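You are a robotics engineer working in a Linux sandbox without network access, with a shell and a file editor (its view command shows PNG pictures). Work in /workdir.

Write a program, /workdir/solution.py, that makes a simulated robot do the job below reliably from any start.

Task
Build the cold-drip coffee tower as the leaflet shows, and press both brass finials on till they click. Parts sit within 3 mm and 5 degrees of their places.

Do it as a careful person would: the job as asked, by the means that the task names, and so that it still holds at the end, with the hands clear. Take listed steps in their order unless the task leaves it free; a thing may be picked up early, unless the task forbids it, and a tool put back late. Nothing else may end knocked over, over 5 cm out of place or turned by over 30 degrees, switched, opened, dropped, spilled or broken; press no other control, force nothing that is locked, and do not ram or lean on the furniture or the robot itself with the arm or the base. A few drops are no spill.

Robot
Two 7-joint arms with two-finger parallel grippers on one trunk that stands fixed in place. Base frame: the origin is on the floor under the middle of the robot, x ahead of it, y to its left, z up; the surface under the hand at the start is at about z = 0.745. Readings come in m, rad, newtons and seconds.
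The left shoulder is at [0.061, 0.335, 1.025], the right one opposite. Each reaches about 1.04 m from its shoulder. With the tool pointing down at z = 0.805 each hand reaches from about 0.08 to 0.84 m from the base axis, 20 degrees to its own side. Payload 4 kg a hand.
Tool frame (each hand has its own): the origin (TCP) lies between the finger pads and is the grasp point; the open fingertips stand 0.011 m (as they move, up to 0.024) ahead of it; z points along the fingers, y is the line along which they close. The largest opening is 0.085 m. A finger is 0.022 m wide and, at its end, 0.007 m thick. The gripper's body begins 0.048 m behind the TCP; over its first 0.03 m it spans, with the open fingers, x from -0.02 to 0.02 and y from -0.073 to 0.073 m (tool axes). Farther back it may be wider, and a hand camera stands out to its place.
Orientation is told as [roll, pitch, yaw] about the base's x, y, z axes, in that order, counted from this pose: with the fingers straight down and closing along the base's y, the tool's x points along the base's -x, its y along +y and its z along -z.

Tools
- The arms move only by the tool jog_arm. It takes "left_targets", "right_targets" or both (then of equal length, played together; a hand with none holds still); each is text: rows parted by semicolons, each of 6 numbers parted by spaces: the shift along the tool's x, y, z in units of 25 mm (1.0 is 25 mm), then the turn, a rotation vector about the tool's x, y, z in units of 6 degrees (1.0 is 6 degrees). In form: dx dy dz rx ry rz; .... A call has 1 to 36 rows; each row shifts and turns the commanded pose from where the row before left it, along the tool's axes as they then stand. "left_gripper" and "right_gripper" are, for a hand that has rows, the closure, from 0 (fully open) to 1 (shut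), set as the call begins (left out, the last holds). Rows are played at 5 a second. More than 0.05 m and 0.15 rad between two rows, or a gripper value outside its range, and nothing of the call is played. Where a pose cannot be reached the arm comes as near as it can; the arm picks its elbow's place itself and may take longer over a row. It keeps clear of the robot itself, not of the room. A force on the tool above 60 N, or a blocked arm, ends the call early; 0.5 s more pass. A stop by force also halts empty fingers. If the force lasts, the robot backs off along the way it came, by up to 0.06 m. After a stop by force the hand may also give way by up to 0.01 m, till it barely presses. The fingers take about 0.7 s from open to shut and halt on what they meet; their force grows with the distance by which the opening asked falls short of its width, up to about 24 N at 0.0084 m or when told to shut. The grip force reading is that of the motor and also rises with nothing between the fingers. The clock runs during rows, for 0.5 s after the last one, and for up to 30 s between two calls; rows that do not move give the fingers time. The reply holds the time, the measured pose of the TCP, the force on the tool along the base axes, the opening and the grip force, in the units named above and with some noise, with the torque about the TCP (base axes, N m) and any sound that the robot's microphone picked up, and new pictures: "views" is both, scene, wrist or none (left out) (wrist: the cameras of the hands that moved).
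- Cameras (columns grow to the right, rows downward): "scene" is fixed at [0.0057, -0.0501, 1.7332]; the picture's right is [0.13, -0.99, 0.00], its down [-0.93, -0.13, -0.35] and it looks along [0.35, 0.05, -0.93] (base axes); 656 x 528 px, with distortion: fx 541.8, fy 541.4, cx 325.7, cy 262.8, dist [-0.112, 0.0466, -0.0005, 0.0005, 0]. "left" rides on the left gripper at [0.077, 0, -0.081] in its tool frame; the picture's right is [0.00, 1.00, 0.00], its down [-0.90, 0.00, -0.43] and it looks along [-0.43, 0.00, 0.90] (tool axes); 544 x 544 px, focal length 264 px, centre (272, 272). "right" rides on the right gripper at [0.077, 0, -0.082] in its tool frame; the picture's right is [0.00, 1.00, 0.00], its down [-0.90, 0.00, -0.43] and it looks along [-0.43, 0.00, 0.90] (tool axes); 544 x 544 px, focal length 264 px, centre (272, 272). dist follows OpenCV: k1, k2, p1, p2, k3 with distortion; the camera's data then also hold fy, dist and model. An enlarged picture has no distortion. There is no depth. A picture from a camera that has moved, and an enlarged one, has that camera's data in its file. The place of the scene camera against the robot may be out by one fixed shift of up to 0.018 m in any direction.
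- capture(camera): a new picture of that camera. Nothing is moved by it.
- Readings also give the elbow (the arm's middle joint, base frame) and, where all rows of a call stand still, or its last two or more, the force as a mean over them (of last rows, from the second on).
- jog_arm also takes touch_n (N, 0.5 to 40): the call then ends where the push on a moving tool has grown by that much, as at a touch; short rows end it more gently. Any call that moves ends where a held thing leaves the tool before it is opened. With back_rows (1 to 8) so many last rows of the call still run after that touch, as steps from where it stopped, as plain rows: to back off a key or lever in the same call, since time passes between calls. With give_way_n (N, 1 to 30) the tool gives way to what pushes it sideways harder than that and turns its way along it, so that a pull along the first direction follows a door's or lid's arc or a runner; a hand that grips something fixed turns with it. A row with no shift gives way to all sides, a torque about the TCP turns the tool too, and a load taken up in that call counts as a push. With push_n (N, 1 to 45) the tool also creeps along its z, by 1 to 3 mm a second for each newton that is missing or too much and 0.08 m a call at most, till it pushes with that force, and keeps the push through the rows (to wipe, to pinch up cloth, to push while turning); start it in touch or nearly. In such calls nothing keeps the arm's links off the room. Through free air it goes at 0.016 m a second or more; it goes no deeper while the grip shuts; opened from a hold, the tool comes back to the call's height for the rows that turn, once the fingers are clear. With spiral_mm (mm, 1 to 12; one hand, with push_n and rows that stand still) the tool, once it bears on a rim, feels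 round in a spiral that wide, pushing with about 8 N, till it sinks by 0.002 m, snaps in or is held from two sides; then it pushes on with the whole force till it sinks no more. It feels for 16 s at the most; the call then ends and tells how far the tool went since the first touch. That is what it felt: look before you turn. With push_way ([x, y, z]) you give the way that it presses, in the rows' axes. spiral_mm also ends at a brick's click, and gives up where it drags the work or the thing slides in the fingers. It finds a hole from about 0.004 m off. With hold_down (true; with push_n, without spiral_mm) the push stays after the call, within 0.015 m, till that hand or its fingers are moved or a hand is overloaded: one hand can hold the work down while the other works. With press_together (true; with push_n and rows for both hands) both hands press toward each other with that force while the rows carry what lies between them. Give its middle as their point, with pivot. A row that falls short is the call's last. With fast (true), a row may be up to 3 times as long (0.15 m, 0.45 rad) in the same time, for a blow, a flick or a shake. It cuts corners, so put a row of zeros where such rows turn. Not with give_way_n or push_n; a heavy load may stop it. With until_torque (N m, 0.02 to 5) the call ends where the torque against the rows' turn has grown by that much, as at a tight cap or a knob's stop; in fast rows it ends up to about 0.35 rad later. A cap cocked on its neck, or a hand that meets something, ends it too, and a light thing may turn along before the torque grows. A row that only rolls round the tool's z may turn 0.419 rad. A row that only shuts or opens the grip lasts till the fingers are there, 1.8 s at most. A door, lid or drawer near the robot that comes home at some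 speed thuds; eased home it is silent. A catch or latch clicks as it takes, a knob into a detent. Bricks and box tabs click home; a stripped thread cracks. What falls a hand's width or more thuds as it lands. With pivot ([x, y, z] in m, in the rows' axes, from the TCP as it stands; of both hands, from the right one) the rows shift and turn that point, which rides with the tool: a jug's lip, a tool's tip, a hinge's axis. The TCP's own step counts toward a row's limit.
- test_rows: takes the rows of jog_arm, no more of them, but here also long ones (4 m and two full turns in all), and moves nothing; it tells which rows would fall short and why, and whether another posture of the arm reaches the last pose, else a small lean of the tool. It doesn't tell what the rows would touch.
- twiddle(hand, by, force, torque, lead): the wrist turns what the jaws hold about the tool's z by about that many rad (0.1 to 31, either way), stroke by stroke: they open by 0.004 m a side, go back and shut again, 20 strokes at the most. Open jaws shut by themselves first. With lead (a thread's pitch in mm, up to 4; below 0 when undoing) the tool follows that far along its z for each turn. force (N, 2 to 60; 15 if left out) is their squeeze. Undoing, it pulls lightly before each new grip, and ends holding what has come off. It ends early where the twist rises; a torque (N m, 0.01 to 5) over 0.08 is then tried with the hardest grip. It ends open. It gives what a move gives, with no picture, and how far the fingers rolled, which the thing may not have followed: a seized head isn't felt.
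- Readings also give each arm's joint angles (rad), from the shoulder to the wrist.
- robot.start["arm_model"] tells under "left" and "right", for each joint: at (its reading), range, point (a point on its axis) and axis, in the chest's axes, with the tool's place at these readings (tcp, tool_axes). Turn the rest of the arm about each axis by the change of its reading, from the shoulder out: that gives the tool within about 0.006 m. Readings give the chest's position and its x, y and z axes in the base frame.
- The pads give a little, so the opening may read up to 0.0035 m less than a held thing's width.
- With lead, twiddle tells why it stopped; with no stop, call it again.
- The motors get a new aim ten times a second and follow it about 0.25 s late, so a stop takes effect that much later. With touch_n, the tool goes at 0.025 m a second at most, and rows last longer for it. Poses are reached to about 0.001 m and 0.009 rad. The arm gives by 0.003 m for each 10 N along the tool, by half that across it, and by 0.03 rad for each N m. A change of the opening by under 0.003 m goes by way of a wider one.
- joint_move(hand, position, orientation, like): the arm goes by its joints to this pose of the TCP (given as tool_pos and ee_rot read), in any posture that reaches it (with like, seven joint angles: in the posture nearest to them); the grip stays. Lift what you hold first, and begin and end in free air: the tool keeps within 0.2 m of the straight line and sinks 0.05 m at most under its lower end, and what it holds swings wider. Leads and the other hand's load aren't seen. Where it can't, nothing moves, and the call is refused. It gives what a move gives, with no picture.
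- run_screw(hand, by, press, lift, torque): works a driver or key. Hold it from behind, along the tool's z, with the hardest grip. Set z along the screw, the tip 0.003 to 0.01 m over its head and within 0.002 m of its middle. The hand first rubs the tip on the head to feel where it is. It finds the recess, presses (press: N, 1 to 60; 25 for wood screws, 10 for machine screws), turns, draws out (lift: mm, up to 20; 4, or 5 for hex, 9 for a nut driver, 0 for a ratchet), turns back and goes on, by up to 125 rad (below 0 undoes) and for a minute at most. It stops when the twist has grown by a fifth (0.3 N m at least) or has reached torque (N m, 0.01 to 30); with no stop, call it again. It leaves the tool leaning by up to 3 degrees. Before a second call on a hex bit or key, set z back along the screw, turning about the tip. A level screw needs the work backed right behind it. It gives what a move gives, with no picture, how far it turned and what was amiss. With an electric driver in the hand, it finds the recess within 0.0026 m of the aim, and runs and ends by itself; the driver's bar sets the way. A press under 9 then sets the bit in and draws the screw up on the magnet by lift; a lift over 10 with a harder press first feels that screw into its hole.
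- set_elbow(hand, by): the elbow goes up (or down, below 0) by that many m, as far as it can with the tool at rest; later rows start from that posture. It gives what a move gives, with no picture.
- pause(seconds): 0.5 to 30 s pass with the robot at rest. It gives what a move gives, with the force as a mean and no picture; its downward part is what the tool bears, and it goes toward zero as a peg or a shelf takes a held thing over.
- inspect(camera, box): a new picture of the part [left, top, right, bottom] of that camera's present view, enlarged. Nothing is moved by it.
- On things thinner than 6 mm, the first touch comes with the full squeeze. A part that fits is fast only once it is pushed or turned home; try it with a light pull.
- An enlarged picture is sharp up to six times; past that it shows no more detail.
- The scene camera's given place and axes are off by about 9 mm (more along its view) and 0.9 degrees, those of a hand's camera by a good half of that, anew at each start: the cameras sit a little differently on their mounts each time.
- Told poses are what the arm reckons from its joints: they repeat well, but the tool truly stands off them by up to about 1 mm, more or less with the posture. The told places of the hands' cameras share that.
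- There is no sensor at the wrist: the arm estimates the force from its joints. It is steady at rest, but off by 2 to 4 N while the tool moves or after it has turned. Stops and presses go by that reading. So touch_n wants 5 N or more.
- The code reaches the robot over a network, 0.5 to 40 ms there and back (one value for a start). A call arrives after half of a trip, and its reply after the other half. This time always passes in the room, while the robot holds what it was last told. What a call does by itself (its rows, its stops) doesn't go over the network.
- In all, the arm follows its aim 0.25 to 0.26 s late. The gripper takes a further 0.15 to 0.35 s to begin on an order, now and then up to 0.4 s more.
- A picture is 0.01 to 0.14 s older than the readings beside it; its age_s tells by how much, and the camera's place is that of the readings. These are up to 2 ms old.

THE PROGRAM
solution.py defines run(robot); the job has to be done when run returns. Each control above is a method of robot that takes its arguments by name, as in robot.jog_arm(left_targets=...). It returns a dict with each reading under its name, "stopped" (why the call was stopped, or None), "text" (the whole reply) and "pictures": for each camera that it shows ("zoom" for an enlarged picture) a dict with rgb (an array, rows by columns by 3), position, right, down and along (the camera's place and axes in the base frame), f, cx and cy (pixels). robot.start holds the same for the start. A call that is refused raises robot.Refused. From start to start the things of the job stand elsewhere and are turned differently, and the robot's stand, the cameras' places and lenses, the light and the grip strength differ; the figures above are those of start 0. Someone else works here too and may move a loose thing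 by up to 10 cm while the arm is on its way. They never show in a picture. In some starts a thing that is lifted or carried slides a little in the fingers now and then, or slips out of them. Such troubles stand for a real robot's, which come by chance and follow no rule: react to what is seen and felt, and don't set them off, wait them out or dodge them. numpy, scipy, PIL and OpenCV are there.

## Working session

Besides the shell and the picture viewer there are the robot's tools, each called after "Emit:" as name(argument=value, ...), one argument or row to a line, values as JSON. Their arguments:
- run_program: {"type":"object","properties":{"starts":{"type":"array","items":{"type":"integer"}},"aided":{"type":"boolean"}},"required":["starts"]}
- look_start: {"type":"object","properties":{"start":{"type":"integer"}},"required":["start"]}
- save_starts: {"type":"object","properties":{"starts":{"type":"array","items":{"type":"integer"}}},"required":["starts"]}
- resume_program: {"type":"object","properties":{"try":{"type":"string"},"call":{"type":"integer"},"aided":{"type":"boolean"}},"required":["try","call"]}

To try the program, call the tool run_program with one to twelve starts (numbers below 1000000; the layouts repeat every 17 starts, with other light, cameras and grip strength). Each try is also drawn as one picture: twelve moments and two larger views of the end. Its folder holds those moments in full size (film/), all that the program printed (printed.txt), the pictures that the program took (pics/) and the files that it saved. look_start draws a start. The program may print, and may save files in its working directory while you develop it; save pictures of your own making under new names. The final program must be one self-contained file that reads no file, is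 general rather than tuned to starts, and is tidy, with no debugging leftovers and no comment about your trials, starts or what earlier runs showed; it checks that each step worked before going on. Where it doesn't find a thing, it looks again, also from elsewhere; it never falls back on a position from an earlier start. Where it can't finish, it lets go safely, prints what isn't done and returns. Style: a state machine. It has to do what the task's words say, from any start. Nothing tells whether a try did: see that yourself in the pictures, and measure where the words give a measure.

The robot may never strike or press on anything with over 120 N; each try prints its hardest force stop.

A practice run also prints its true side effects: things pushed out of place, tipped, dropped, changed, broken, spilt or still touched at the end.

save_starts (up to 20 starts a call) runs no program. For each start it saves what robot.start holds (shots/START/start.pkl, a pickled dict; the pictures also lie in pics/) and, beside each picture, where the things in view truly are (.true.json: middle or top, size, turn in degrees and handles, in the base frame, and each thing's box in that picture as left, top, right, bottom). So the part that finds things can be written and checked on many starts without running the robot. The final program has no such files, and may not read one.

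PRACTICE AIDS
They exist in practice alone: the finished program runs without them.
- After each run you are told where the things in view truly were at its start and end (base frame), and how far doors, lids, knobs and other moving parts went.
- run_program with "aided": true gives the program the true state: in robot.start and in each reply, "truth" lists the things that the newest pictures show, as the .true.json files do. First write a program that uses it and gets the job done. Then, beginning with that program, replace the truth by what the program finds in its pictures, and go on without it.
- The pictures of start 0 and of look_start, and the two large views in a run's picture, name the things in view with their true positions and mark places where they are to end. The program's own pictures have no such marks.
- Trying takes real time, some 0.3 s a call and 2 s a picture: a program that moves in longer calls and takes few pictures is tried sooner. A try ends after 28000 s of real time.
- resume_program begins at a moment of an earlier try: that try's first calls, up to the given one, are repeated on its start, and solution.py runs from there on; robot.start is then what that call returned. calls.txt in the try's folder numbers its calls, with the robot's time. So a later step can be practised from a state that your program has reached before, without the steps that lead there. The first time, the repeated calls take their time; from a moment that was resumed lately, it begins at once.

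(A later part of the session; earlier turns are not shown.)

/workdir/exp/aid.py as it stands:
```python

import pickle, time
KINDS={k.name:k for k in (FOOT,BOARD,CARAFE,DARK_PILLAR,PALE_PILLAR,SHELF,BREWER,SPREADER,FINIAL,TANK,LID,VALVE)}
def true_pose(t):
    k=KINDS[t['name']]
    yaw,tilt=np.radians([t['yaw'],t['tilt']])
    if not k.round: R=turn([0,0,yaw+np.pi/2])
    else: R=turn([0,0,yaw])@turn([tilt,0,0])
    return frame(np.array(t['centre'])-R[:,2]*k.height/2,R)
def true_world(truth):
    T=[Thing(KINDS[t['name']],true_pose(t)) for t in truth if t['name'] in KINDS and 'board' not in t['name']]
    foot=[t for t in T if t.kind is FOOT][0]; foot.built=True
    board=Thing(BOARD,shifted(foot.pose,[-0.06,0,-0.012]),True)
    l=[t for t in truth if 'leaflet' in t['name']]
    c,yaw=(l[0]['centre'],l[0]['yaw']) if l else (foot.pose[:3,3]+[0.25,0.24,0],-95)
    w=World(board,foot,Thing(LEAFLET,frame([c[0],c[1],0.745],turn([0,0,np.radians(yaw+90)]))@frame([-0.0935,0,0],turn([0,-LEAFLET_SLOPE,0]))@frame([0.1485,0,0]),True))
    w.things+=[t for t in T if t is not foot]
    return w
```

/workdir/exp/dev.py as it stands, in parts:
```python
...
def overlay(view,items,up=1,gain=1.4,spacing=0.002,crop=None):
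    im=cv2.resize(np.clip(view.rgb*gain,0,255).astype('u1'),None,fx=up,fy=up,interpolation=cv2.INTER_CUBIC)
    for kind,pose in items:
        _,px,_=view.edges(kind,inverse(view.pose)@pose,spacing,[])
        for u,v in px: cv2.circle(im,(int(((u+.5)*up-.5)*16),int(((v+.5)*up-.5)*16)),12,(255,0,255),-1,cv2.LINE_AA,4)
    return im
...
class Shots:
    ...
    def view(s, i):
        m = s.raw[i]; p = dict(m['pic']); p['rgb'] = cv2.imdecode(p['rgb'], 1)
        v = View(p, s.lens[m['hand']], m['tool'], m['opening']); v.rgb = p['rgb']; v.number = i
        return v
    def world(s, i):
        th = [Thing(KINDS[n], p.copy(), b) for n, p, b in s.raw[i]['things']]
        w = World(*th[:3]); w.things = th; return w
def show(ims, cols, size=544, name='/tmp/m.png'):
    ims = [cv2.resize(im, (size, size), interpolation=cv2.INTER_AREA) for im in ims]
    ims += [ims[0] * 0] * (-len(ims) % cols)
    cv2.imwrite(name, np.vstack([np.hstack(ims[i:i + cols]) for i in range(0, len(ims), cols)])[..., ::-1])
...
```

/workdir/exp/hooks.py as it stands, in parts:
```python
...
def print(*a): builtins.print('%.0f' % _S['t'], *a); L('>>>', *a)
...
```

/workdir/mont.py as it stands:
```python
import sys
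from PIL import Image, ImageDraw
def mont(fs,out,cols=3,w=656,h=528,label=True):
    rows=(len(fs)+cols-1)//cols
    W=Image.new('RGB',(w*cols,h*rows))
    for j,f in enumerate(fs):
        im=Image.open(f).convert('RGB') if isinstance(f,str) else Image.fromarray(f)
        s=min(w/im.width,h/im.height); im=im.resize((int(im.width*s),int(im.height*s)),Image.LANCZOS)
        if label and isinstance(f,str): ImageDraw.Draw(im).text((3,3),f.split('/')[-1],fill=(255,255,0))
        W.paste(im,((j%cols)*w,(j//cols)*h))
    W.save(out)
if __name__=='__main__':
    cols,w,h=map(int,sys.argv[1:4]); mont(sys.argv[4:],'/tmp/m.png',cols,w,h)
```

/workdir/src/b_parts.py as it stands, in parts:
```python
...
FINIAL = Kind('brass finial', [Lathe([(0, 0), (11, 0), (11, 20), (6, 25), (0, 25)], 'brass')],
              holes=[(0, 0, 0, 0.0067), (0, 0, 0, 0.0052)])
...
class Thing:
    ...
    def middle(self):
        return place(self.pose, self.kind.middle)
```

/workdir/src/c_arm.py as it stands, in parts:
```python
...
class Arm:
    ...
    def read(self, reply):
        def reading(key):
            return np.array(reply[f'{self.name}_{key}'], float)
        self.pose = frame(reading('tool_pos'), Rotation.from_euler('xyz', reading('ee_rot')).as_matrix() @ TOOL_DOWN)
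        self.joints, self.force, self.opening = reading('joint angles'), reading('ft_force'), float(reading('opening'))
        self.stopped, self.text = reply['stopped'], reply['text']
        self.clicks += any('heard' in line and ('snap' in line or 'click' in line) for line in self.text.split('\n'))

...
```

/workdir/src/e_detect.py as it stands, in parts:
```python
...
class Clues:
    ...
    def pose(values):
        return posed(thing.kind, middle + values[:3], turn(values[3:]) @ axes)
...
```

```bash
cd /workdir && cat src/b_parts.py src/e_detect.py
```

```text
# ---------------------------------------------------------------- parts

@dataclass
class Lathe:
    """A turned body; its profile runs as (radius, height) in mm from the underside round to the top."""
    profile: list
    colour: str
    at: tuple = (0.0, 0.0)

    def __post_init__(self):
        self.profile = np.array(self.profile, float) / 1000

    def drums(self, pick):
        """Stacked cylinders round (pick = max) or within (pick = min) the body."""
        return [drum(pick(r0, r1), z0, z1, *self.at)
                for (r0, z0), (r1, z1) in zip(self.profile, self.profile[1:]) if z1 > z0]


@dataclass
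class Slab:
    """A box, by its three ranges in mm."""
    spans: list
    colour: str

    def __post_init__(self):
        self.spans = np.array(self.spans, float) / 1000


class Kind:
    """The shape of a part: its origin lies in the middle of its underside, z points up."""

    def __init__(self, name, bodies, holes=()):
        self.name, self.holes = name, holes
        self.lathes = [b for b in bodies if isinstance(b, Lathe)]
        self.slabs = [b for b in bodies if isinstance(b, Slab)]
        boxes = [box(*slab.spans) for slab in self.slabs]
        self.solids = boxes + [d for lathe in self.lathes for d in lathe.drums(max)]
        self.opaque = boxes + [d for lathe in self.lathes if lathe.colour != 'glass' and lathe.profile[0, 0] == 0
                               for d in lathe.drums(min)]
        self.round = not self.slabs
        self.skin = self.surface_points()
        self.height = self.skin[:, 2].max()
        self.radius = np.hypot(*self.skin[:, :2].T).max()
        self.middle = UP * self.height / 2
        self.extent = np.linalg.norm(self.skin - self.middle, axis=1).max()

    def surface_points(self):
        points = []
        for slab in self.slabs:
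            points += itertools.product(*[np.linspace(a, b, 2 + int((b - a) / 0.016)) for a, b in slab.spans])
        for lathe in self.lathes:
            for (r0, z0), (r1, z1) in zip(lathe.profile, lathe.profile[1:]):
                for share in np.linspace(0, 1, 2 + int((z1 - z0) / 0.02)) if z1 > z0 else ():
                    r, z = r0 + share * (r1 - r0), z0 + share * (z1 - z0)
                    points += [(lathe.at[0] + r * np.cos(a), lathe.at[1] + r * np.sin(a), z)
                               for a in np.linspace(0, 2 * np.pi, 16 if r > 0.015 else 8, endpoint=False)]
        return np.unique(np.round(points, 5), axis=0)


def pin(low, high, at=(0.0, 0.0)):
    return Lathe([(0, low), (4.8, low), (4.8, high - 1.3), (3.5, high), (0, high)], 'brass', at)


def pillar(name, length, colour):
    return Kind(name, [Lathe([(0, 0), (11.9, 0), (11.9, length), (0, length)], colour), pin(length, length + 26)])


def tube(inner, outer, low, high, colour, at=(0.0, 0.0)):
    return Lathe([(inner, low), (outer, low), (outer, high), (inner, high), (inner, low)], colour, at)


PIN_SPAN = 0.075
FOOT = Kind('slate foot', [Slab([(-60, 60), (-105, 105), (0, 20)], 'black'), tube(31.2, 35.3, 20, 25, 'brass'),
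                           pin(20, 36, (0, PIN_SPAN)), pin(20, 36, (0, -PIN_SPAN))])
BOARD = Kind('parts board', [
    Slab([(-150, 150), (-350, 350), (0, 12)], 'beige'),
    Slab([(-112, -88), (-315, -265), (105, 110)], 'beige'),
    Slab([(-112, -88), (-315, -309), (12, 105)], 'beige'), Slab([(-112, -88), (-271, -265), (12, 105)], 'beige'),
    tube(15.4, 21, 12, 39, 'beige', (0.0, 0.29)), tube(15.4, 21, 12, 39, 'beige', (0.10, -0.30)),
    *[Slab([(-118, -82), (y - 4, y + 4), (12, 24)], 'beige') for y in (-170, -80, 80, 170)],
    *[Lathe([(0, 12), (4, 12), (4, 25), (0, 25)], 'beige', at)
      for at in [(0.02, -0.16), (0.02, -0.22), (0.105, -0.16), (0.105, -0.22), (0.105, 0.16), (0.105, 0.22)]]])
LEAFLET = Kind('leaflet', [Slab([(-148.5, 160), (-210, 210), (0, 2)], 'grey'), Slab([(-133, -66), (-196, -85), (0, 3)], 'black'),
                           Lathe([(0, 2), (15, 2), (15, 4), (0, 4)], 'teal', (-0.099, -0.14))])
LEAFLET_SLOPE = 63 * DEG
CARAFE = Kind('carafe', [
    Lathe([(0, 0), (28.8, 0), (30.3, 2), (30.3, 68.8), (28.1, 76), (20.7, 86.1), (24.55, 101)], 'glass'),
    tube(30.6, 30.7, 39.5, 59.2, 'teal')])
DARK_PILLAR = pillar('long dark pillar', 125, 'walnut')
PALE_PILLAR = pillar('short pale pillar', 100, 'maple')
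SHELF = Kind('tower shelf', [Slab([(-28, 28), (-97, 97), (0, 10)], 'walnut')],
             holes=[(0, y, z, r) for z in (0, 0.010) for y, r in ((0, 0.0154), (PIN_SPAN, 0.0057), (-PIN_SPAN, 0.0057))])
BREWER = Kind('short brew cylinder', [
    Lathe([(0, 0), (2.5, 0), (3.8, 1.5), (3.8, 12)], 'glass'),
    Lathe([(0, 12), (13, 12), (14.5, 13.5), (14.5, 24), (26, 24), (26, 32), (0, 32)], 'black'),
    tube(23, 26.1, 32, 74, 'glass')])
SPREADER = Kind('drip spreader', [
    Lathe([(0, 0), (22, 0), (22, 6), (26, 6), (26, 9), (7, 9), (7, 22), (4.2, 26), (0, 26)], 'grey')])
FINIAL = Kind('brass finial', [Lathe([(0, 0), (11, 0), (11, 20), (6, 25), (0, 25)], 'brass')],
              holes=[(0, 0, 0, 0.0067), (0, 0, 0, 0.0052)])
TANK = Kind('tall water tank', [
    Lathe([(0, 0), (2.5, 0), (3.8, 1.5), (3.8, 12)], 'brass'),
    Lathe([(0, 12), (13, 12), (14.5, 13.5), (14.5, 24), (30, 24), (30, 32), (0, 32)], 'black'),
    tube(27.1, 30.1, 32, 119, 'glass')])
LID = Kind('tank lid', [Lathe([(0, 0), (26, 0), (26, 7), (30, 7), (30, 19), (0, 19)], 'teal')],
           holes=[(0, 0, 0, 0.004), (0, 0, 0.019, 0.0055)])
VALVE = Kind('drip valve rod', [
    Lathe([(0, 0), (2.85, 0), (2.85, 96)], 'brass'),
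    Lathe([(0, 96), (8.85, 96), (8.85, 111.8), (7, 114), (0, 114)], 'black')])

# The tilts, in degrees, at which each part can rest on a level surface.
RESTS = {CARAFE: (0, 90, 180), DARK_PILLAR: (0, 90), PALE_PILLAR: (0, 90), SHELF: (0,), BREWER: (0, 47, 90, 180),
         SPREADER: (0, 141, 180), FINIAL: (0, 90, 180), TANK: (0, 90, 180), LID: (0, 90, 180), VALVE: (86.5,)}
STEADY_RESTS = {CARAFE: (0, 90), DARK_PILLAR: (0, 90), PALE_PILLAR: (0, 90), SHELF: (0,), BREWER: (90, 180),
                SPREADER: (0,), FINIAL: (0, 90), TANK: (90, 180), LID: (0, 90), VALVE: (86.5,)}
# Where the board's pegs, supports and stand hold parts, in the board's frame.
STOCK = ([(DARK_PILLAR, (0.105, y, 0.012)) for y in (0.16, 0.22)] + [(PALE_PILLAR, (0.105, y, 0.012)) for y in (-0.16, -0.22)] +
         [(SHELF, (-0.1, y, 0.024)) for y in (0.125, -0.125)] + [(VALVE, (-0.1, -0.29, 0.014))])


@dataclass(eq=False)
class Step:
    """A step of the leaflet: the part, its place across and over the foot, and how deep it goes in there (mm)."""
    kind: Kind
    across: float
    height: float
    depth: float


STEPS = [Step(CARAFE, 0, 20, 5), Step(DARK_PILLAR, 75, 20, 16), Step(DARK_PILLAR, -75, 20, 16), Step(SHELF, 0, 145, 26),
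         Step(BREWER, 0, 131, 24), Step(SPREADER, 0, 198, 6), Step(PALE_PILLAR, 75, 155, 16), Step(PALE_PILLAR, -75, 155, 16),
         Step(SHELF, 0, 255, 26), Step(FINIAL, 75, 265, 16), Step(FINIAL, -75, 265, 16), Step(TANK, 0, 241, 24),
         Step(LID, 0, 353, 7), Step(VALVE, 0, 276, 96)]


@dataclass(eq=False)
class Thing:
    """A part and where it is believed to be."""
    kind: Kind
    pose: np.ndarray
    built: bool = False

    def solids(self):
        return [solid.moved(self.pose) for solid in self.kind.solids]

    def opaque(self):
        return [solid.moved(self.pose) for solid in self.kind.opaque]

    def middle(self):
        return place(self.pose, self.kind.middle)


# ---------------------------------------------------------------- finding things

@functools.cache
def facets(kind):
    """Points spread over a kind's opaque faces, clear of their rims: places, normals times areas, colours."""
    spacing, faces = np.clip(kind.extent / 14, 0.002, 0.03), []
    for slab in kind.slabs:
        grid = [stations(low, high, spacing)[:, 0] for low, high in slab.spans[:2, :, None]]
        points = np.array([(x, y, slab.spans[2, 1]) for x, y in itertools.product(*grid)])
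        faces.append((points, np.tile(UP * spacing ** 2, (len(points), 1)), [slab.colour] * len(points)))
    for lathe in kind.lathes:
        for a, b in zip(lathe.profile, lathe.profile[1:]) if lathe.colour != 'glass' else ():
            bands = stations(a, b, spacing) if b[1] >= a[1] else ()
            for radius, height in bands:
                points, outward = ring(lathe.at, radius, height, spacing)
                normals = ((b - a)[1] * outward - (b - a)[0] * UP) / len(bands) * 2 * np.pi * radius / len(points)
                under_glass = a[0] > b[0] and any(other.colour == 'glass' for other in kind.lathes)
                faces.append((points, normals, ['grey' if under_glass else lathe.colour] * len(points)))
    points, normals, colours = (np.concatenate(column) for column in zip(*faces))
    keep = np.ones(len(points), bool)
    for x, y, height, radius in kind.holes:
        keep &= np.linalg.norm(points - (x, y, height), axis=1) > radius + 0.001
    return points[keep], normals[keep], colours[keep]


def patches(kind, eye):
    """The facets that show from the eye (in the part's frame): places, apparent areas, colours."""
    points, normals, colours = facets(kind)
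    rays = unit(eye - points)
    areas = (normals * rays).sum(1)
    seen = areas > 0.3 * np.linalg.norm(normals, axis=1)
    seen[seen] = ~blocked(kind.opaque, points[seen], eye)
    return points[seen], areas[seen], colours[seen]


# Ranges of lightness, red - green and green - blue against the board's colour, and how softly they end.
COLOURS = {'teal': ((-9, 9), (-9, -0.32), (-0.35, 0)), 'brass': ((-9, 9), (0.05, 0.3), (0.28, 9)),
           'walnut': ((-9, -0.15), (0.055, 0.3), (-0.17, 0.07)), 'maple': ((-9, 0), (0.05, 0.13), (0.08, 0.2)),
           'beige': ((-9, 9), (-0.02, 0.02), (-0.04, 0.04)), 'black': ((-9, -0.45), (-0.18, -0.04), (-0.28, -0.1)),
           'grey': ((-9, 9), (-0.14, -0.05), (-0.26, -0.11))}
SOFTNESS = (0.25, 0.045, 0.08)
DIRECTIONS, EDGE_MARKS, COLOUR_MARKS = 6, 40, 12


def likeness(values, colour):
    beyond = [np.maximum(low - channel, channel - high) / softness
              for channel, (low, high), softness in zip(np.moveaxis(values, -1, 0), COLOURS[colour], SOFTNESS)]
    return np.clip(1 - np.maximum.reduce(beyond), 0, 1).astype(np.float32)


def spread_out(layer, width):
    """Lets each value reach about this many pixels to all sides, fading."""
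    widened = layer
    for reach, share in ((0.5, 1.0), (1.0, 0.75), (1.6, 0.35)):
        size = 2 * round(reach * width) + 1
        widened = np.maximum(widened, share * cv2.dilate(layer, cv2.getStructuringElement(cv2.MORPH_ELLIPSE, (size, size))))
    return widened


def sharp_edges(view):
    """For each direction of the normal, the strength (0 to 1) of the sharp edges in the view."""
    right, down = (cv2.Sobel(view.image, cv2.CV_32F, *order, scale=1 / 8) for order in ((1, 0), (0, 1)))
    normals = [(np.cos(angle), np.sin(angle)) for angle in np.arange(DIRECTIONS) * np.pi / DIRECTIONS]

    def moved(layer, x, y):
        return cv2.warpAffine(layer, np.array([[1, 0, x], [0, 1, y]]), layer.shape[1::-1], borderMode=cv2.BORDER_REPLICATE)
    slopes = []
    for x, y in normals:
        slope = float(x) * right + float(y) * down
        slopes.append(np.linalg.norm(slope + moved(slope, -2 * y, 2 * x) + moved(slope, 2 * y, -2 * x), axis=2) / 3)
    steepest, layers = np.max(slopes, 0), []
    for slope, (x, y) in zip(slopes, normals):
        crest = (slope >= moved(slope, x, y)) & (slope >= moved(slope, -x, -y)) & (slope > 0.85 * steepest)
        excess = np.maximum(slope - np.minimum(moved(slope, 3 * x, 3 * y), moved(slope, -3 * x, -3 * y)) - view.noise, 0)
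        layers.append((crest * excess / (excess + 1.5 * view.noise + 0.003)).astype(np.float32))
    return layers


class Clues:
    """A view laid out for quick look-up: what speaks for an edge of each direction and for each colour.

    What the known things account for speaks neither for nor against anything.
    """

    def __init__(self, view, blur, known=()):
        self.view = view
        shown, unexplained = view.free.copy(), np.ones_like(view.free)
        for thing in known:
            if thing.kind.round or thing.kind is LEAFLET:
                cv2.fillConvexPoly(shown, cv2.convexHull(view.project(place(thing.pose, thing.kind.skin)).clip(-3e3, 3e3).astype(np.int32)), 0)
        if known:
            column, row = np.rint(view.edges(known, inverse(view.pose), 0.0015, ())[1]).astype(int).T
            unexplained[row, column] = 0
        unexplained = cv2.erode(shown & unexplained, np.ones((7, 7), np.uint8))
        edges = [layer * unexplained for layer in sharp_edges(view)]
        self.unrest = cv2.integral((np.max(edges, 0) > 0.4).astype(np.uint8))
        width = blur * view.f / max(view.pose[2, 3] - 0.76, 0.1)
        layers = [np.dstack([(spread_out(layer, width) - 0.3) * unexplained, unexplained]) for layer in edges]
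        for colour in COLOURS:
            alike = shown * likeness(view.image - view.lens.tint, colour)
            layers.append(np.dstack([(spread_out(alike, width / 2) - 0.7) * shown, shown]))
        self.stack = np.vstack([(100 * layer).astype(np.int8) for layer in layers])

    def restless(self, point, radius):
        """The length of the unexplained edges within a radius of the point."""
        seen = place(inverse(self.view.pose), point)
        scale = self.view.f / seen[2]
        (left, top), (right, bottom) = np.clip(self.view.pixels(seen) + np.array([[-1], [1]]) * radius * scale,
                                               0, self.view.free.shape[::-1]).astype(int)
        table = self.unrest
        return (table[bottom, right] - table[top, right] - table[bottom, left] + table[top, left]) / scale


def evenly(weights, count):
    return np.searchsorted(np.cumsum(weights), (np.arange(count) + 0.5) / count * np.sum(weights))


@functools.cache
def sketches(kind):
    """Edge marks, their directions, colour marks and their layers, about the middle, for views every 10 degrees off the axis."""
    rows, count = [], EDGE_MARKS * (1 if kind.round else 3)
    for angle in np.radians(np.arange(0, 181, 10)).clip(0.03, np.pi - 0.03) if kind.round else [0.0]:
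        ray = np.array([np.sin(angle), 0, np.cos(angle)])
        eye = kind.middle + ray * (0.38 if kind.round else 5.0)
        points, directions = outline(kind, eye, kind.extent / 40)
        marks = evenly(np.linalg.norm(np.cross(directions, ray), axis=1) ** 2 + 1e-6, count)
        spots, areas, colours = patches(kind, eye)
        if not len(spots):
            spots, areas, colours = facets(kind)[0], np.ones(len(facets(kind)[0])), facets(kind)[2]
        shares = {colour: areas[colours == colour].sum() for colour in set(colours)}
        picks = evenly(areas / np.array([shares[colour] for colour in colours]) ** 0.6, COLOUR_MARKS)
        rows.append((np.vstack([points[marks], spots[picks]]) - kind.middle, directions[marks],
                     [DIRECTIONS + list(COLOURS).index(colour) for colour in colours[picks]]))
    return [np.array(column) for column in zip(*rows)]


def scan(kind, turns, middles, clues):
    """Scores for the kind with each of the turns (axes) and its middle at each of the points."""
    totals = np.zeros((2, len(middles), len(turns)))
    for clue in clues:
        view, (height, _) = clue.view, clue.view.free.shape
        camera, frames, which = inverse(view.pose), turns, np.zeros(len(turns), int)
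        ray = unit(view.pose[:3, 3] - middles.mean(0))
        if kind.round:
            axis = turns[:, :, 2]
            side = unit(np.cross(axis, ray + 1e-6))
            frames = np.stack([np.cross(side, axis), side, axis], 2)
            which = np.rint(np.arccos(np.clip(axis @ ray, -1, 1)) / (10 * DEG)).astype(int)
        marks, directions, colours = (column[which] for column in sketches(kind))
        frames = (camera[:3, :3] @ frames).transpose(0, 2, 1)
        marks, directions, centres = marks @ frames, directions @ frames, place(camera, middles)
        sight = marks[:, :directions.shape[1]] + centres.mean(0)
        run = directions[..., :2] - sight[..., :2] * directions[..., 2:] / sight[..., 2:]
        layers = np.hstack([np.rint(np.arctan2(run[..., 0], -run[..., 1]) * DIRECTIONS / np.pi) % DIRECTIONS, colours])
        x, y, z = centres.T.astype(np.float32)[:, :, None] + marks.reshape(-1, 3).T.astype(np.float32)[:, None]
        z = np.float32(view.f) / np.maximum(z, 0.02)
        x, y = x * z + np.float32(view.centre[0]), y * z + np.float32(view.centre[1])
        x[(y < 0) | (y > height - 1)] = -9
        values = cv2.remap(clue.stack, x, y + (height * layers.ravel()).astype(np.float32), None, cv2.INTER_NEAREST)
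        weights = np.r_[np.full(directions.shape[1], 0.65 / directions.shape[1]), np.full(COLOUR_MARKS, 0.35 / COLOUR_MARKS)]
        sums = values.reshape(-1, 2 * len(weights)).astype(np.float32) @ np.kron(weights[:, None], np.eye(2)).astype(np.float32)
        totals += sums.T.reshape(totals.shape)
    return totals[0] / (totals[1] + 50)


def posed(kind, middle, axes):
    return frame(middle - axes @ kind.middle, axes)


def rest_turns(kind, tilt):
    """The turns at which a kind can rest with this tilt, close enough for a scan, and the height of its middle."""
    tipped = turn((0, tilt * DEG, 0))
    count = 1 if kind.round and tilt in (0, 180) else int(np.clip(kind.extent / 0.0015, 12, 60))
    turns = [turn(UP * angle) @ tipped for angle in np.arange(count) / count * np.pi * (2 if kind.round else 1)]
    return np.array(turns), -((kind.skin - kind.middle) @ tipped[2]).min()


def best_views(point, views, count):
    """Of the views that show the point: the nearest, and those that differ most from the ones chosen."""
    rest = [view for view in views if place(inverse(view.pose), point)[2] > 0 and view.shows(view.project(point))]
    chosen = []

    def worth(view):
        ray = view.pose[:3, 3] - point
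        novelty = min([angle_between(ray, other.pose[:3, 3] - point) for other in chosen] + [0.5])
        return (novelty + 0.15) * np.sqrt(view.f) / np.linalg.norm(ray)
    while rest and len(chosen) < count:
        chosen.append(max(rest, key=worth))
        rest.remove(chosen[-1])
    return chosen


def refit(thing, views, blockers, shift, swing, reaches):
    """Moves the thing onto its edges in the views; shift and swing say how freely, along and about x, y and z."""
    middle, axes = thing.middle(), thing.pose[:3, :3]

    def pose(values):
        return posed(thing.kind, middle + values[:3], turn(values[3:]) @ axes)
    values, _ = fit(thing.kind, views, lambda values, view: inverse(view.pose) @ pose(values),
                    np.r_[np.broadcast_to(shift, 3), np.broadcast_to(swing, 3)], reaches, blockers)
    thing.pose = pose(values)


@dataclass
class Verdict:
    """How well the views bear out a thing: the shares of its edges and colours that show, and the edge length in view."""
    edges: float
    colours: float
    length: float
    exposure: float

    @property
    def merit(self):
        """Above zero if the thing is borne out."""
        return self.edges - 0.36 - 0.2 * (1 - self.colours) - 0.4 * max(0.0, 0.6 - self.colours) - max(0.0, 0.4 - self.exposure)


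def judge(thing, views, blockers, tolerance=0.0006):
    kind, spacing = thing.kind, np.clip(thing.kind.radius / 12, 0.001, 0.004)
    found, whole, tally = [np.zeros(0)], 1e-9, {}
    for view in views:
        relative = inverse(view.pose) @ thing.pose
        eye = inverse(relative)[:3, 3]
        _, pixels, normals = view.edges(kind, relative, spacing, blockers)
        whole += len(outline(kind, eye, spacing)[0])
        if len(pixels):
            width = max(1.0, tolerance * view.f / np.linalg.norm(eye - kind.middle))
            offsets, strengths = view.crossings(pixels, normals, int(2 * width) + 3)
            found.append((strengths * np.exp(-0.5 * (offsets / width) ** 2)).max(1))
        points, areas, colours = patches(kind, eye)
        points = place(thing.pose, points)
        pixels = view.project(points)
        seen = view.shows(pixels)
        seen[seen] = ~blocked(blockers, points[seen], view.pose[:3, 3])
        for colour in set(colours[seen]):
            these = seen & (colours == colour)
            column, row = np.rint(pixels[these]).astype(int).T
            alike = likeness(view.image[row, column] - view.lens.tint, colour)
            tally[colour] = tally.get(colour, 0) + np.array([alike @ areas[these], areas[these].sum()])
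    found = np.concatenate(found)
    hits, areas = np.array([*tally.values(), (0.5e-6, 1e-6)]).T
    return Verdict(found.sum() / max(len(found), 1), hits / areas @ areas ** 0.4 / (areas ** 0.4).sum(),
                   len(found) * spacing / max(len(views), 1), len(found) / whole)
```

```bash
cd /workdir && cat > /tmp/a.py <<'P'
exec(open('/workdir/exp/dev.py').read())
S=Shots('017_start26')
ims=[]
for i in (80,81,83,89,92,93):
    v=S.view(i); m=S.raw[i]
    W=S.world(i+1)
    t=[t for t in m['truth'] if t['name']=='brass finial']
    print(i,m['hand'],m['state'],[(np.round(x['centre'],4).tolist(),x['tilt'],x.get('turn')) for x in t], v.pose[:3,3])
    f=[t for t in W.things if t.kind is FINIAL and not t.built]
    print('   ',[(x.middle().round(4).tolist(),x.pose[:3,2].round(2).tolist()) for x in f])
    ims.append(overlay(v,[(x.kind,x.pose) for x in f],1,1.6,0.002))
show(ims,3,500)
print(S.raw[81]['truth'][0])
P
python3 /tmp/a.py
```

```text
80 left overlook [([0.266, -0.26, 0.756], 90, None), ([0.495, 0.0, 1.035], 0, None)] [ 0.25 -0.21  1.05]
    [([0.2658, -0.2593, 0.7556], [-1.0, -0.02, -0.0])]
81 left overlook [([0.266, -0.26, 0.756], 90, None), ([0.495, 0.0, 1.035], 0, None)] [ 0.25 -0.21  1.05]
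    [([0.2733, -0.2586, 0.7556], [1.0, 0.04, 0.0])]
83 right overlook [([0.266, -0.26, 0.756], 90, None), ([0.495, 0.0, 1.035], 0, None)] [ 0.29 -0.31  1.05]
    [([0.2653, -0.2589, 0.7551], [-1.0, -0.02, 0.0])]
89 left overlook [([0.266, -0.26, 0.756], 90, None), ([0.495, 0.0, 1.035], 0, None)] [ 0.25 -0.21  1.05]
    [([0.2704, -0.259, 0.7552], [1.0, 0.03, 0.04])]
92 right overlook [([0.266, -0.26, 0.756], 90, None), ([0.495, 0.0, 1.035], 0, None)] [ 0.28 -0.31  1.05]
    [([0.2653, -0.2587, 0.7551], [-1.0, -0.03, 0.0])]
93 right overlook [([0.266, -0.26, 0.756], 90, None), ([0.495, 0.0, 1.035], 0, None)] [ 0.28 -0.31  1.05]
    [([0.2692, -0.2582, 0.7555], [0.16, 0.99, 0.0])]
{'name': 'carafe', 'centre': [0.496, -0.075, 0.827], 'size': [0.06, 0.06, 0.101], 'yaw': 139.0, 'tilt': 0, 'foot_top_z': [0.777, 0.878]}
```

View /tmp/m.png

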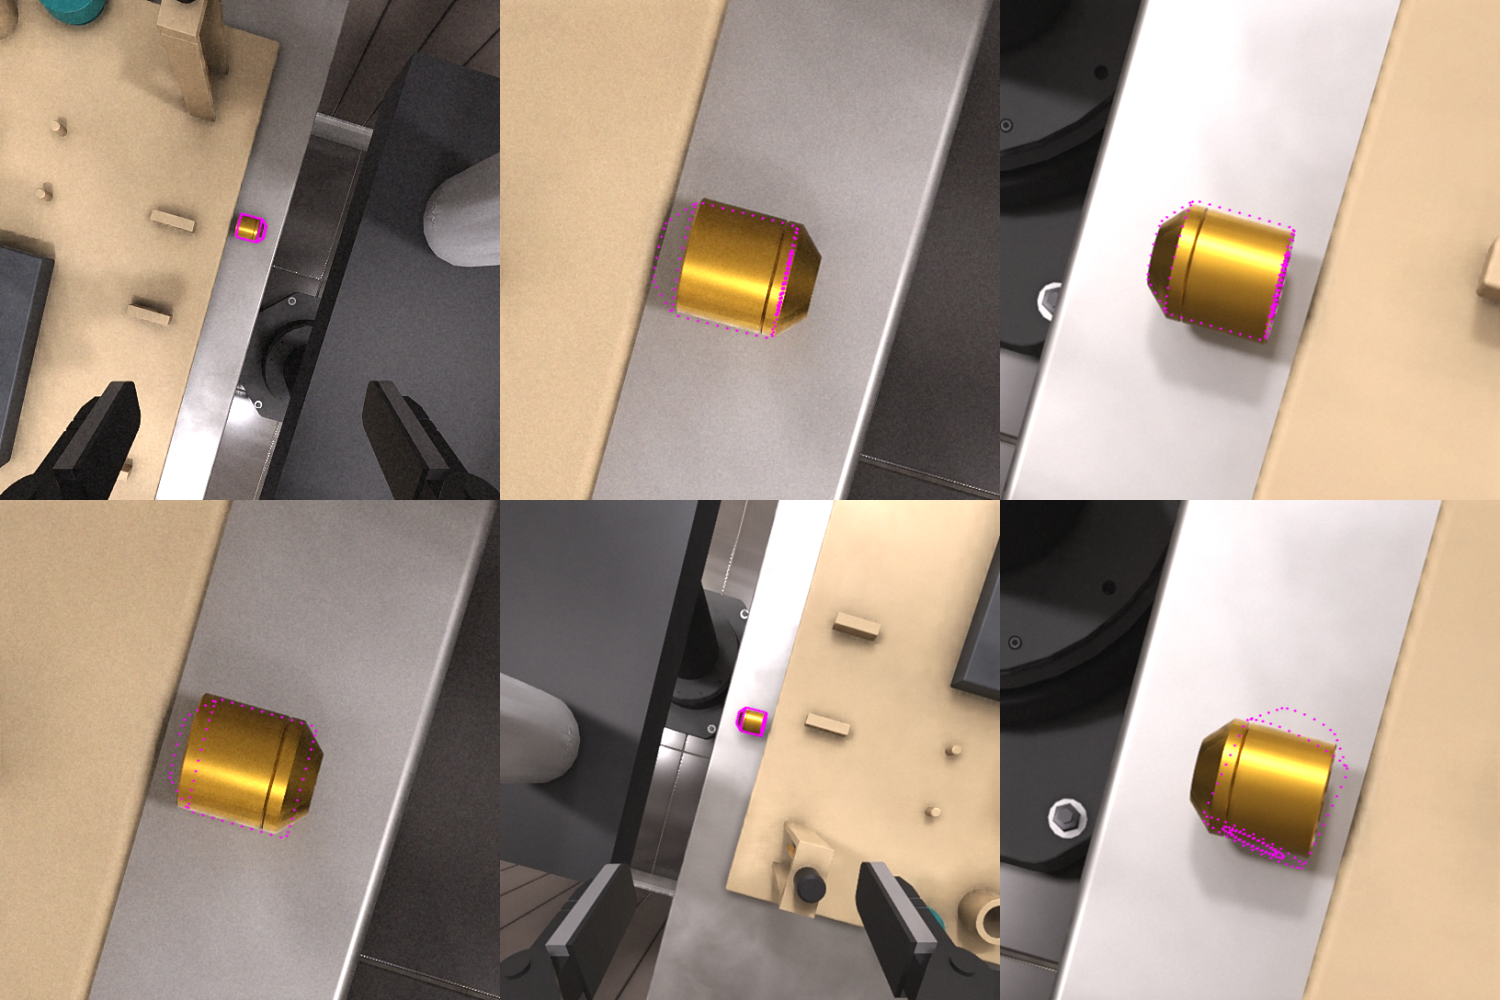

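```bash
cd /workdir && cat src/d_views.py src/a_geometry.py
```

```text
# ---------------------------------------------------------------- pictures and model fitting

def nudge(values):
    """A pose from three shifts and a rotation vector."""
    return frame(values[:3], turn(values[3:6]))


def blocked(solids, points, eye):
    """Which of the points a solid hides from the eye."""
    hidden = np.zeros(len(points), bool)
    if not len(points):
        return hidden
    middle = points.mean(0)
    extent = np.linalg.norm(points - middle, axis=1).max()
    sight = middle + np.linspace(0, 1, 12)[:, None] * (eye - middle)
    for solid in solids:
        if solid.distance(sight).min() > extent + np.linalg.norm(eye - middle) / 20:
            continue
        start = (points - solid.pose[:3, 3]) @ solid.pose[:3, :3]
        ray = (eye - points) @ solid.pose[:3, :3] + 1e-9
        half = np.array(solid.half) - 0.0004
        flats = half if len(half) == 3 else half[[0, 0, 1]]
        ends = (np.array([-flats, flats])[:, None] - start) / ray
        enter, leave = ends.min(0).max(1), ends.max(0).min(1)
        if len(half) == 2:
            a, b = (ray[:, :2] ** 2).sum(1), (ray[:, :2] * start[:, :2]).sum(1)
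            root = np.sqrt(np.maximum(b * b - a * ((start[:, :2] ** 2).sum(1) - half[0] ** 2), 0))
            enter, leave = np.maximum(enter, (-b - root) / a), np.minimum(leave, (-b + root) / a)
        hidden |= (leave > np.maximum(enter, 0) + 1e-6) & (enter < 1)
    return hidden


def ring(at, radius, height, spacing):
    """Points round a level circle, and their outward directions."""
    angles = np.linspace(0, 2 * np.pi, max(8, int(2 * np.pi * radius / spacing)), endpoint=False)
    outward = np.column_stack([np.cos(angles), np.sin(angles), 0 * angles])
    return np.array([*at, height]) + radius * outward, outward


def stations(a, b, spacing):
    count = max(1, round(np.linalg.norm(b - a) / spacing))
    return a + (np.arange(count)[:, None] + 0.5) / count * (b - a)


def lathe_edges(lathe, eye, spacing):
    """The rims that face the eye (of a glass wall, all but its floor's), and the two contour lines of each wall."""
    corners, glass = lathe.profile, lathe.colour == 'glass'
    runs = unit(np.diff(corners, axis=0))
    closed = np.allclose(corners[0], corners[-1])
    for i, (radius, height) in enumerate(corners[:len(corners) - closed]):
        faces = [runs[j] for j in (i - 1, i) if (0 <= j or closed) and j < len(runs)]
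        if radius == 0 or (len(faces) == 2 and faces[0] @ faces[1] > 0.9):
            continue
        points, outward = ring(lathe.at, radius, height, spacing)
        facing = [((dz * outward - dr * UP) * (eye - points)).sum(1) > 0 for dr, dz in faces]
        convex = faces[0][0] * faces[-1][1] - faces[0][1] * faces[-1][0] >= 0
        seen = (np.any if convex else np.all)(facing, 0) | (glass and height > 0.003)
        yield points[seen], np.cross(UP, outward[seen])
    offset = eye[:2] - lathe.at
    for a, b, (dr, dz) in zip(corners, corners[1:], runs):
        cosine = (a[0] + dr / dz * (eye[2] - a[1])) / (np.hypot(*offset) + 1e-9) if dz > 0 else 2
        for side in (-1, 1) if abs(cosine) < 1 else ():
            angle = np.arctan2(offset[1], offset[0]) + side * np.arccos(cosine)
            ends = [np.array([lathe.at[0] + r * np.cos(angle), lathe.at[1] + r * np.sin(angle), z]) for r, z in (a, b)]
            points = stations(*ends, spacing)
            yield points, np.tile(unit(ends[1] - ends[0]), (len(points), 1))


def slab_edges(slab, eye, spacing):
    facing = np.column_stack([eye < slab.spans[:, 0], eye > slab.spans[:, 1]])
    for along, first, second in itertools.product(range(3), range(2), range(2)):
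        i, j = (along + 1) % 3, (along + 2) % 3
        if facing[i, first] or facing[j, second]:
            ends = np.zeros((2, 3))
            ends[:, along], ends[:, i], ends[:, j] = slab.spans[along], slab.spans[i, first], slab.spans[j, second]
            points = stations(*ends, spacing)
            yield points, np.tile(np.eye(3)[along], (len(points), 1))


def outline(kind, eye, spacing):
    """Points on the edges of a kind that show from the eye, with their directions; all in the part's frame."""
    edges = [edge for lathe in kind.lathes for edge in lathe_edges(lathe, eye, spacing)]
    edges += [edge for slab in kind.slabs for edge in slab_edges(slab, eye, spacing)]
    for x, y, height, radius in kind.holes:
        if (eye[2] - height) * (height - kind.height / 2) > 0:
            points, outward = ring((x, y), radius, height, spacing / 2)
            edges.append((points, np.cross(UP, outward)))
    points, directions = (np.concatenate(column) for column in zip(*edges))
    seen = ~blocked(kind.opaque, points, eye)
    return points[seen], directions[seen]


def group_outline(members, eye, spacing):
    """The same for several things, whose poses and the eye are given in one frame; they may hide each other."""
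    edges = []
    for thing in members:
        points, directions = outline(thing.kind, place(inverse(thing.pose), eye), spacing)
        points = place(thing.pose, points)
        seen = ~blocked([solid for other in members if other is not thing for solid in other.opaque()], points, eye)
        edges.append((points[seen], directions[seen] @ thing.pose[:3, :3].T))
    return tuple(np.concatenate(column) for column in zip(*edges))


class Lens:
    """What is learnt about a hand camera: how it really sits on its mount, and how it renders the board's colour."""

    def __init__(self):
        self.seat = np.eye(4)
        self.tint = np.array([4.8, 0.145, 0.225])


class View:
    """A picture of a hand camera, as lightness and two colour channels (red - green, green - blue, all in logs)."""

    def __init__(self, picture, lens, tool, opening):
        axes = np.column_stack([picture['right'], picture['down'], picture['along']])
        self.told, self.lens, self.tool = frame(picture['position'], turn(turn_of(axes))), lens, tool
        self.drift = np.eye(4)
        self.f, self.centre = picture['f'], np.array([picture['cx'], picture['cy']]) - 0.5
        logs = np.log(cv2.GaussianBlur(np.asarray(picture['rgb'], np.float32), (0, 0), 0.9) + 12)
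        self.image = cv2.transform(logs, np.array([[0.3, 0.5, 0.2], [1, -1, 0], [0, 1, -1]], np.float32))
        self.noise = float(np.median(np.linalg.norm(self.image[:, 2:] - self.image[:, :-2], axis=2))) / 2
        self.free = np.ones(self.image.shape[:2], np.uint8)
        for solid in hand_boxes(opening):
            seen = place(inverse(self.pose) @ tool @ solid.pose, cube(0, np.array(solid.half) + 0.002))
            seen[:, 2] = np.maximum(seen[:, 2], 0.01)
            cv2.fillConvexPoly(self.free, cv2.convexHull(self.pixels(seen).astype(np.int32)), 0)

    def unmasked(self):
        """The same view with the hand not blanked out."""
        twin = copy.copy(self)
        twin.free = np.ones_like(self.free)
        return twin

    @property
    def pose(self):
        return self.drift @ self.told @ self.lens.seat

    def pixels(self, seen):
        """Pixels of points that are given in the camera's frame."""
        return self.f * seen[..., :2] / np.maximum(seen[..., 2:], 1e-3) + self.centre

    def project(self, points):
        return self.pixels(place(inverse(self.pose), points))

    def shows(self, pixels):
        column, row = np.rint(np.moveaxis(pixels, -1, 0)).astype(int)
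        height, width = self.free.shape
        inside = (column > 2) & (column < width - 3) & (row > 2) & (row < height - 3)
        return inside & (self.free[row.clip(0, height - 1), column.clip(0, width - 1)] > 0)

    def edges(self, model, relative, spacing, blockers):
        """The visible edge points of a kind, or of a list of things, at this pose in the camera's frame.

        Also gives their pixels and their normals in the picture.
        """
        trace = outline if isinstance(model, Kind) else group_outline
        points, directions = trace(model, inverse(relative)[:3, 3], spacing)
        seen = place(relative, points)
        pixels = self.pixels(seen)
        run = (self.pixels(seen + 1e-4 * directions @ relative[:3, :3].T) - pixels) * seen[:, 2:] / self.f / 1e-4
        keep = self.shows(pixels) & (np.linalg.norm(run, axis=1) > 0.25)
        keep[keep] = ~blocked(blockers, place(self.pose, seen[keep]), self.pose[:3, 3])
        return points[keep], pixels[keep], unit(run[keep]) @ [[0, 1], [-1, 0]]

    def crossings(self, pixels, normals, span):
        """Offsets (pixels) and strengths (0 to 1) of the clearest edges along each normal."""
        steps = np.arange(-span - 2, span + 3.0)
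        grid = (pixels[:, None, None] + steps[:, None, None] * normals[:, None, None] +
                np.arange(-4, 5, 2.0)[:, None] * (normals @ [[0, 1], [-1, 0]])[:, None, None]).astype(np.float32)
        profile = cv2.remap(self.image, grid.reshape(len(pixels), -1, 2), None, cv2.INTER_LINEAR,
                            borderMode=cv2.BORDER_REPLICATE).reshape(*grid.shape[:3], 3).mean(2)
        slope = np.linalg.norm(profile[:, 2:] - profile[:, :-2], axis=2) / 2
        before, peak, after = slope[:, :-2], slope[:, 1:-1], slope[:, 2:]
        offsets = steps[2:-2] + (before - after) / np.minimum(2 * (before + after - 2 * peak), -1e-9)
        excess = np.maximum(peak - 0.8 * self.noise, 0)
        strengths = np.where((peak >= before) & (peak > after), excess / (excess + 1.5 * self.noise + 0.002), 0)
        best = np.argsort(-strengths, axis=1)[:, :5]
        return np.take_along_axis(offsets, best, 1), np.take_along_axis(strengths, best, 1)


def fit(model, views, relative, spread, reaches, blockers=(), start=None):
    """Fits parameters so that the model's edges fall on edges in the views.

    relative(parameters, view) is the part's pose in that camera's frame; spread says how far each parameter
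    may lie from zero. Gives the parameters and the support: the share of the edges that were found in place.
    """
    spread = np.asarray(spread, float)
    values = np.zeros(len(spread)) if start is None else np.array(start, float)
    spacing, support = np.clip(model.radius / 12, 0.001, 0.004) if isinstance(model, Kind) else 0.003, 0.0
    for reach in reaches:
        rows = []
        for view in views:
            points, pixels, normals = view.edges(model, relative(values, view), spacing, blockers)
            if len(points) < 5:
                continue
            scale = place(relative(values, view), points)[:, 2:] / view.f
            rates = [((view.pixels(place(relative(values + step, view), points)) - pixels) * normals).sum(1) / 1e-5
                     for step in 1e-5 * np.eye(len(values))]
            offsets, strengths = view.crossings(pixels, normals, int(2.5 * reach / scale.mean()) + 3)
            rows.append((np.column_stack(rates) * scale, offsets * scale, strengths, np.maximum(reach, 0.8 * scale)))
        if not rows:
            return values, 0.0
        rates, offsets, strengths, width = (np.concatenate(column) for column in zip(*rows))
        change = np.zeros(len(values))
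        for _ in range(6):
            pull = strengths ** 2 * np.exp(-0.5 * ((offsets - (rates @ change)[:, None]) / width) ** 2)
            total = pull.sum(1)
            weighted = rates.T * (total / (total + 0.15) / width[:, 0] ** 2 / 8)
            change = np.linalg.solve(weighted @ rates + np.diag(spread ** -2.0),
                                     weighted @ ((pull * offsets).sum(1) / (total + 1e-9)) - values / spread ** 2)
        values = values + change
        miss = (offsets - (rates @ change)[:, None]) / np.maximum(width, 0.0005)
        support = float((strengths * np.exp(-0.5 * miss ** 2)).max(1).mean())
    return values, support
"""Builds the cold-drip coffee tower of the leaflet with two arms and their hand cameras.

Poses are 4 x 4 matrices in the base frame; lengths are metres, angles radians.
"""
import copy
import functools
import itertools
from dataclasses import dataclass

import cv2
import numpy as np
from scipy.spatial.transform import Rotation


# ---------------------------------------------------------------- geometry

UP = np.array([0.0, 0.0, 1.0])
TOOL_DOWN = np.diag([-1.0, 1.0, -1.0])
DEG = np.pi / 180


class Setback(Exception):
    """A step did not work out; the state machine decides what comes next."""


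def unit(v):
    v = np.asarray(v, float)
    return v / np.maximum(np.linalg.norm(v, axis=-1, keepdims=True), 1e-12)


def turn(vector):
    return cv2.Rodrigues(np.asarray(vector, float))[0]


def turn_of(axes):
    return Rotation.from_matrix(axes).as_rotvec()


def frame(origin=(0, 0, 0), axes=None):
    pose = np.eye(4)
    pose[:3, 3] = origin
    if axes is not None:
        pose[:3, :3] = axes
    return pose


def inverse(pose):
    return frame(-pose[:3, :3].T @ pose[:3, 3], pose[:3, :3].T)


def place(pose, points):
    return np.asarray(points, float) @ pose[:3, :3].T + pose[:3, 3]


def shifted(pose, by):
    return frame(pose[:3, 3] + by, pose[:3, :3])


def axes_along(axis):
    """Axes whose z is the given direction and whose y is level."""
    z = unit(axis)
    y = np.cross(UP, z)
    y = unit(y) if np.linalg.norm(y) > 1e-6 else np.array([0.0, 1.0, 0.0])
    return np.column_stack([np.cross(y, z), y, z])


def tool_axes(heading, lean, camera_above=True):
    """Tool axes with a level closing line; the fingers lean from the vertical toward the heading."""
    z = np.array([np.sin(lean) * np.cos(heading), np.sin(lean) * np.sin(heading), -np.cos(lean)])
    y = np.array([-np.sin(heading), np.cos(heading), 0.0]) * (-1 if camera_above else 1)
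    return np.column_stack([np.cross(y, z), y, z])


def angle_between(a, b):
    return float(np.arccos(np.clip(unit(a) @ unit(b), -1, 1)))


def swung(axes, axis):
    """The axes, turned by the least that lays their z along the given direction."""
    about = np.cross(axes[:, 2], axis)
    about = unit(about) if np.linalg.norm(about) > 1e-9 else axes[:, 1]
    return turn(about * angle_between(axes[:, 2], axis)) @ axes


def gap(a, b):
    """Distance and angle between two poses."""
    return (float(np.linalg.norm(a[:3, 3] - b[:3, 3])),
            float(np.linalg.norm(turn_of(a[:3, :3].T @ b[:3, :3]))))


def between(a, b, shares):
    """Poses at these shares of the straight way from a to b."""
    shares = np.asarray(shares, float)[:, None]
    poses = np.tile(np.eye(4), (len(shares), 1, 1))
    poses[:, :3, :3] = a[:3, :3] @ Rotation.from_rotvec(shares * turn_of(a[:3, :3].T @ b[:3, :3])).as_matrix()
    poses[:, :3, 3] = a[:3, 3] + shares * (b[:3, 3] - a[:3, 3])
    return poses


def subdivide(start, waypoints, step, swing):
    """The way through the waypoints in pieces no longer than step and swing."""
    pieces = []
    for goal in waypoints:
        distance, angle = gap(start, goal)
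        count = max(1, int(np.ceil(max(distance / step, angle / swing))))
        pieces.append(between(start, goal, np.arange(1, count + 1) / count))
        start = goal
    return np.concatenate(pieces)


@dataclass
class Solid:
    """A box (three half sizes) or a cylinder along z (radius, half length) about its pose."""
    pose: np.ndarray
    half: tuple

    def moved(self, pose):
        return Solid(pose @ self.pose, self.half)

    def distance(self, points):
        local = np.abs((points - self.pose[:3, 3]) @ self.pose[:3, :3])
        if len(self.half) == 2:
            local = np.stack([np.hypot(local[..., 0], local[..., 1]), local[..., 2]], -1)
        local -= self.half
        return np.linalg.norm(np.maximum(local, 0), axis=-1) + np.minimum(local.max(-1), 0)


def box(x, y, z):
    """The box that spans these three ranges."""
    spans = np.array([x, y, z], float)
    return Solid(frame(spans.mean(1)), tuple(np.abs(np.diff(spans)[:, 0]) / 2))


def drum(radius, low, high, x=0.0, y=0.0):
    return Solid(frame((x, y, (low + high) / 2)), (radius, (high - low) / 2))


def rod_between(a, b, radius):
    return Solid(frame((a + b) / 2, axes_along(b - a)), (radius, np.linalg.norm(b - a) / 2 + radius))


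def cube(centre, half):
    return centre + half * np.array(list(itertools.product((-1, 1), repeat=3)))


def clearance(solids, centres, radii, enough=0.05):
    """The least gap, up to enough, between the solids and each row of spheres in centres (rows, spheres, 3)."""
    middle = centres.mean(1)
    extent = (np.linalg.norm(centres - middle[:, None], axis=-1) + radii).max(1)
    least = np.full(len(centres), float(enough))
    for solid in solids:
        near = np.flatnonzero(solid.distance(middle) - extent < least)
        if len(near):
            least[near] = np.minimum(least[near], (solid.distance(centres[near]) - radii).min(1))
    return least


def carried(poses, spheres):
    """Centres of the spheres (rows of x, y, z, radius) as they ride on each of the poses."""
    return np.einsum('nij,pj->npi', poses[:, :3, :3], spheres[:, :3]) + poses[:, None, :3, 3]
```

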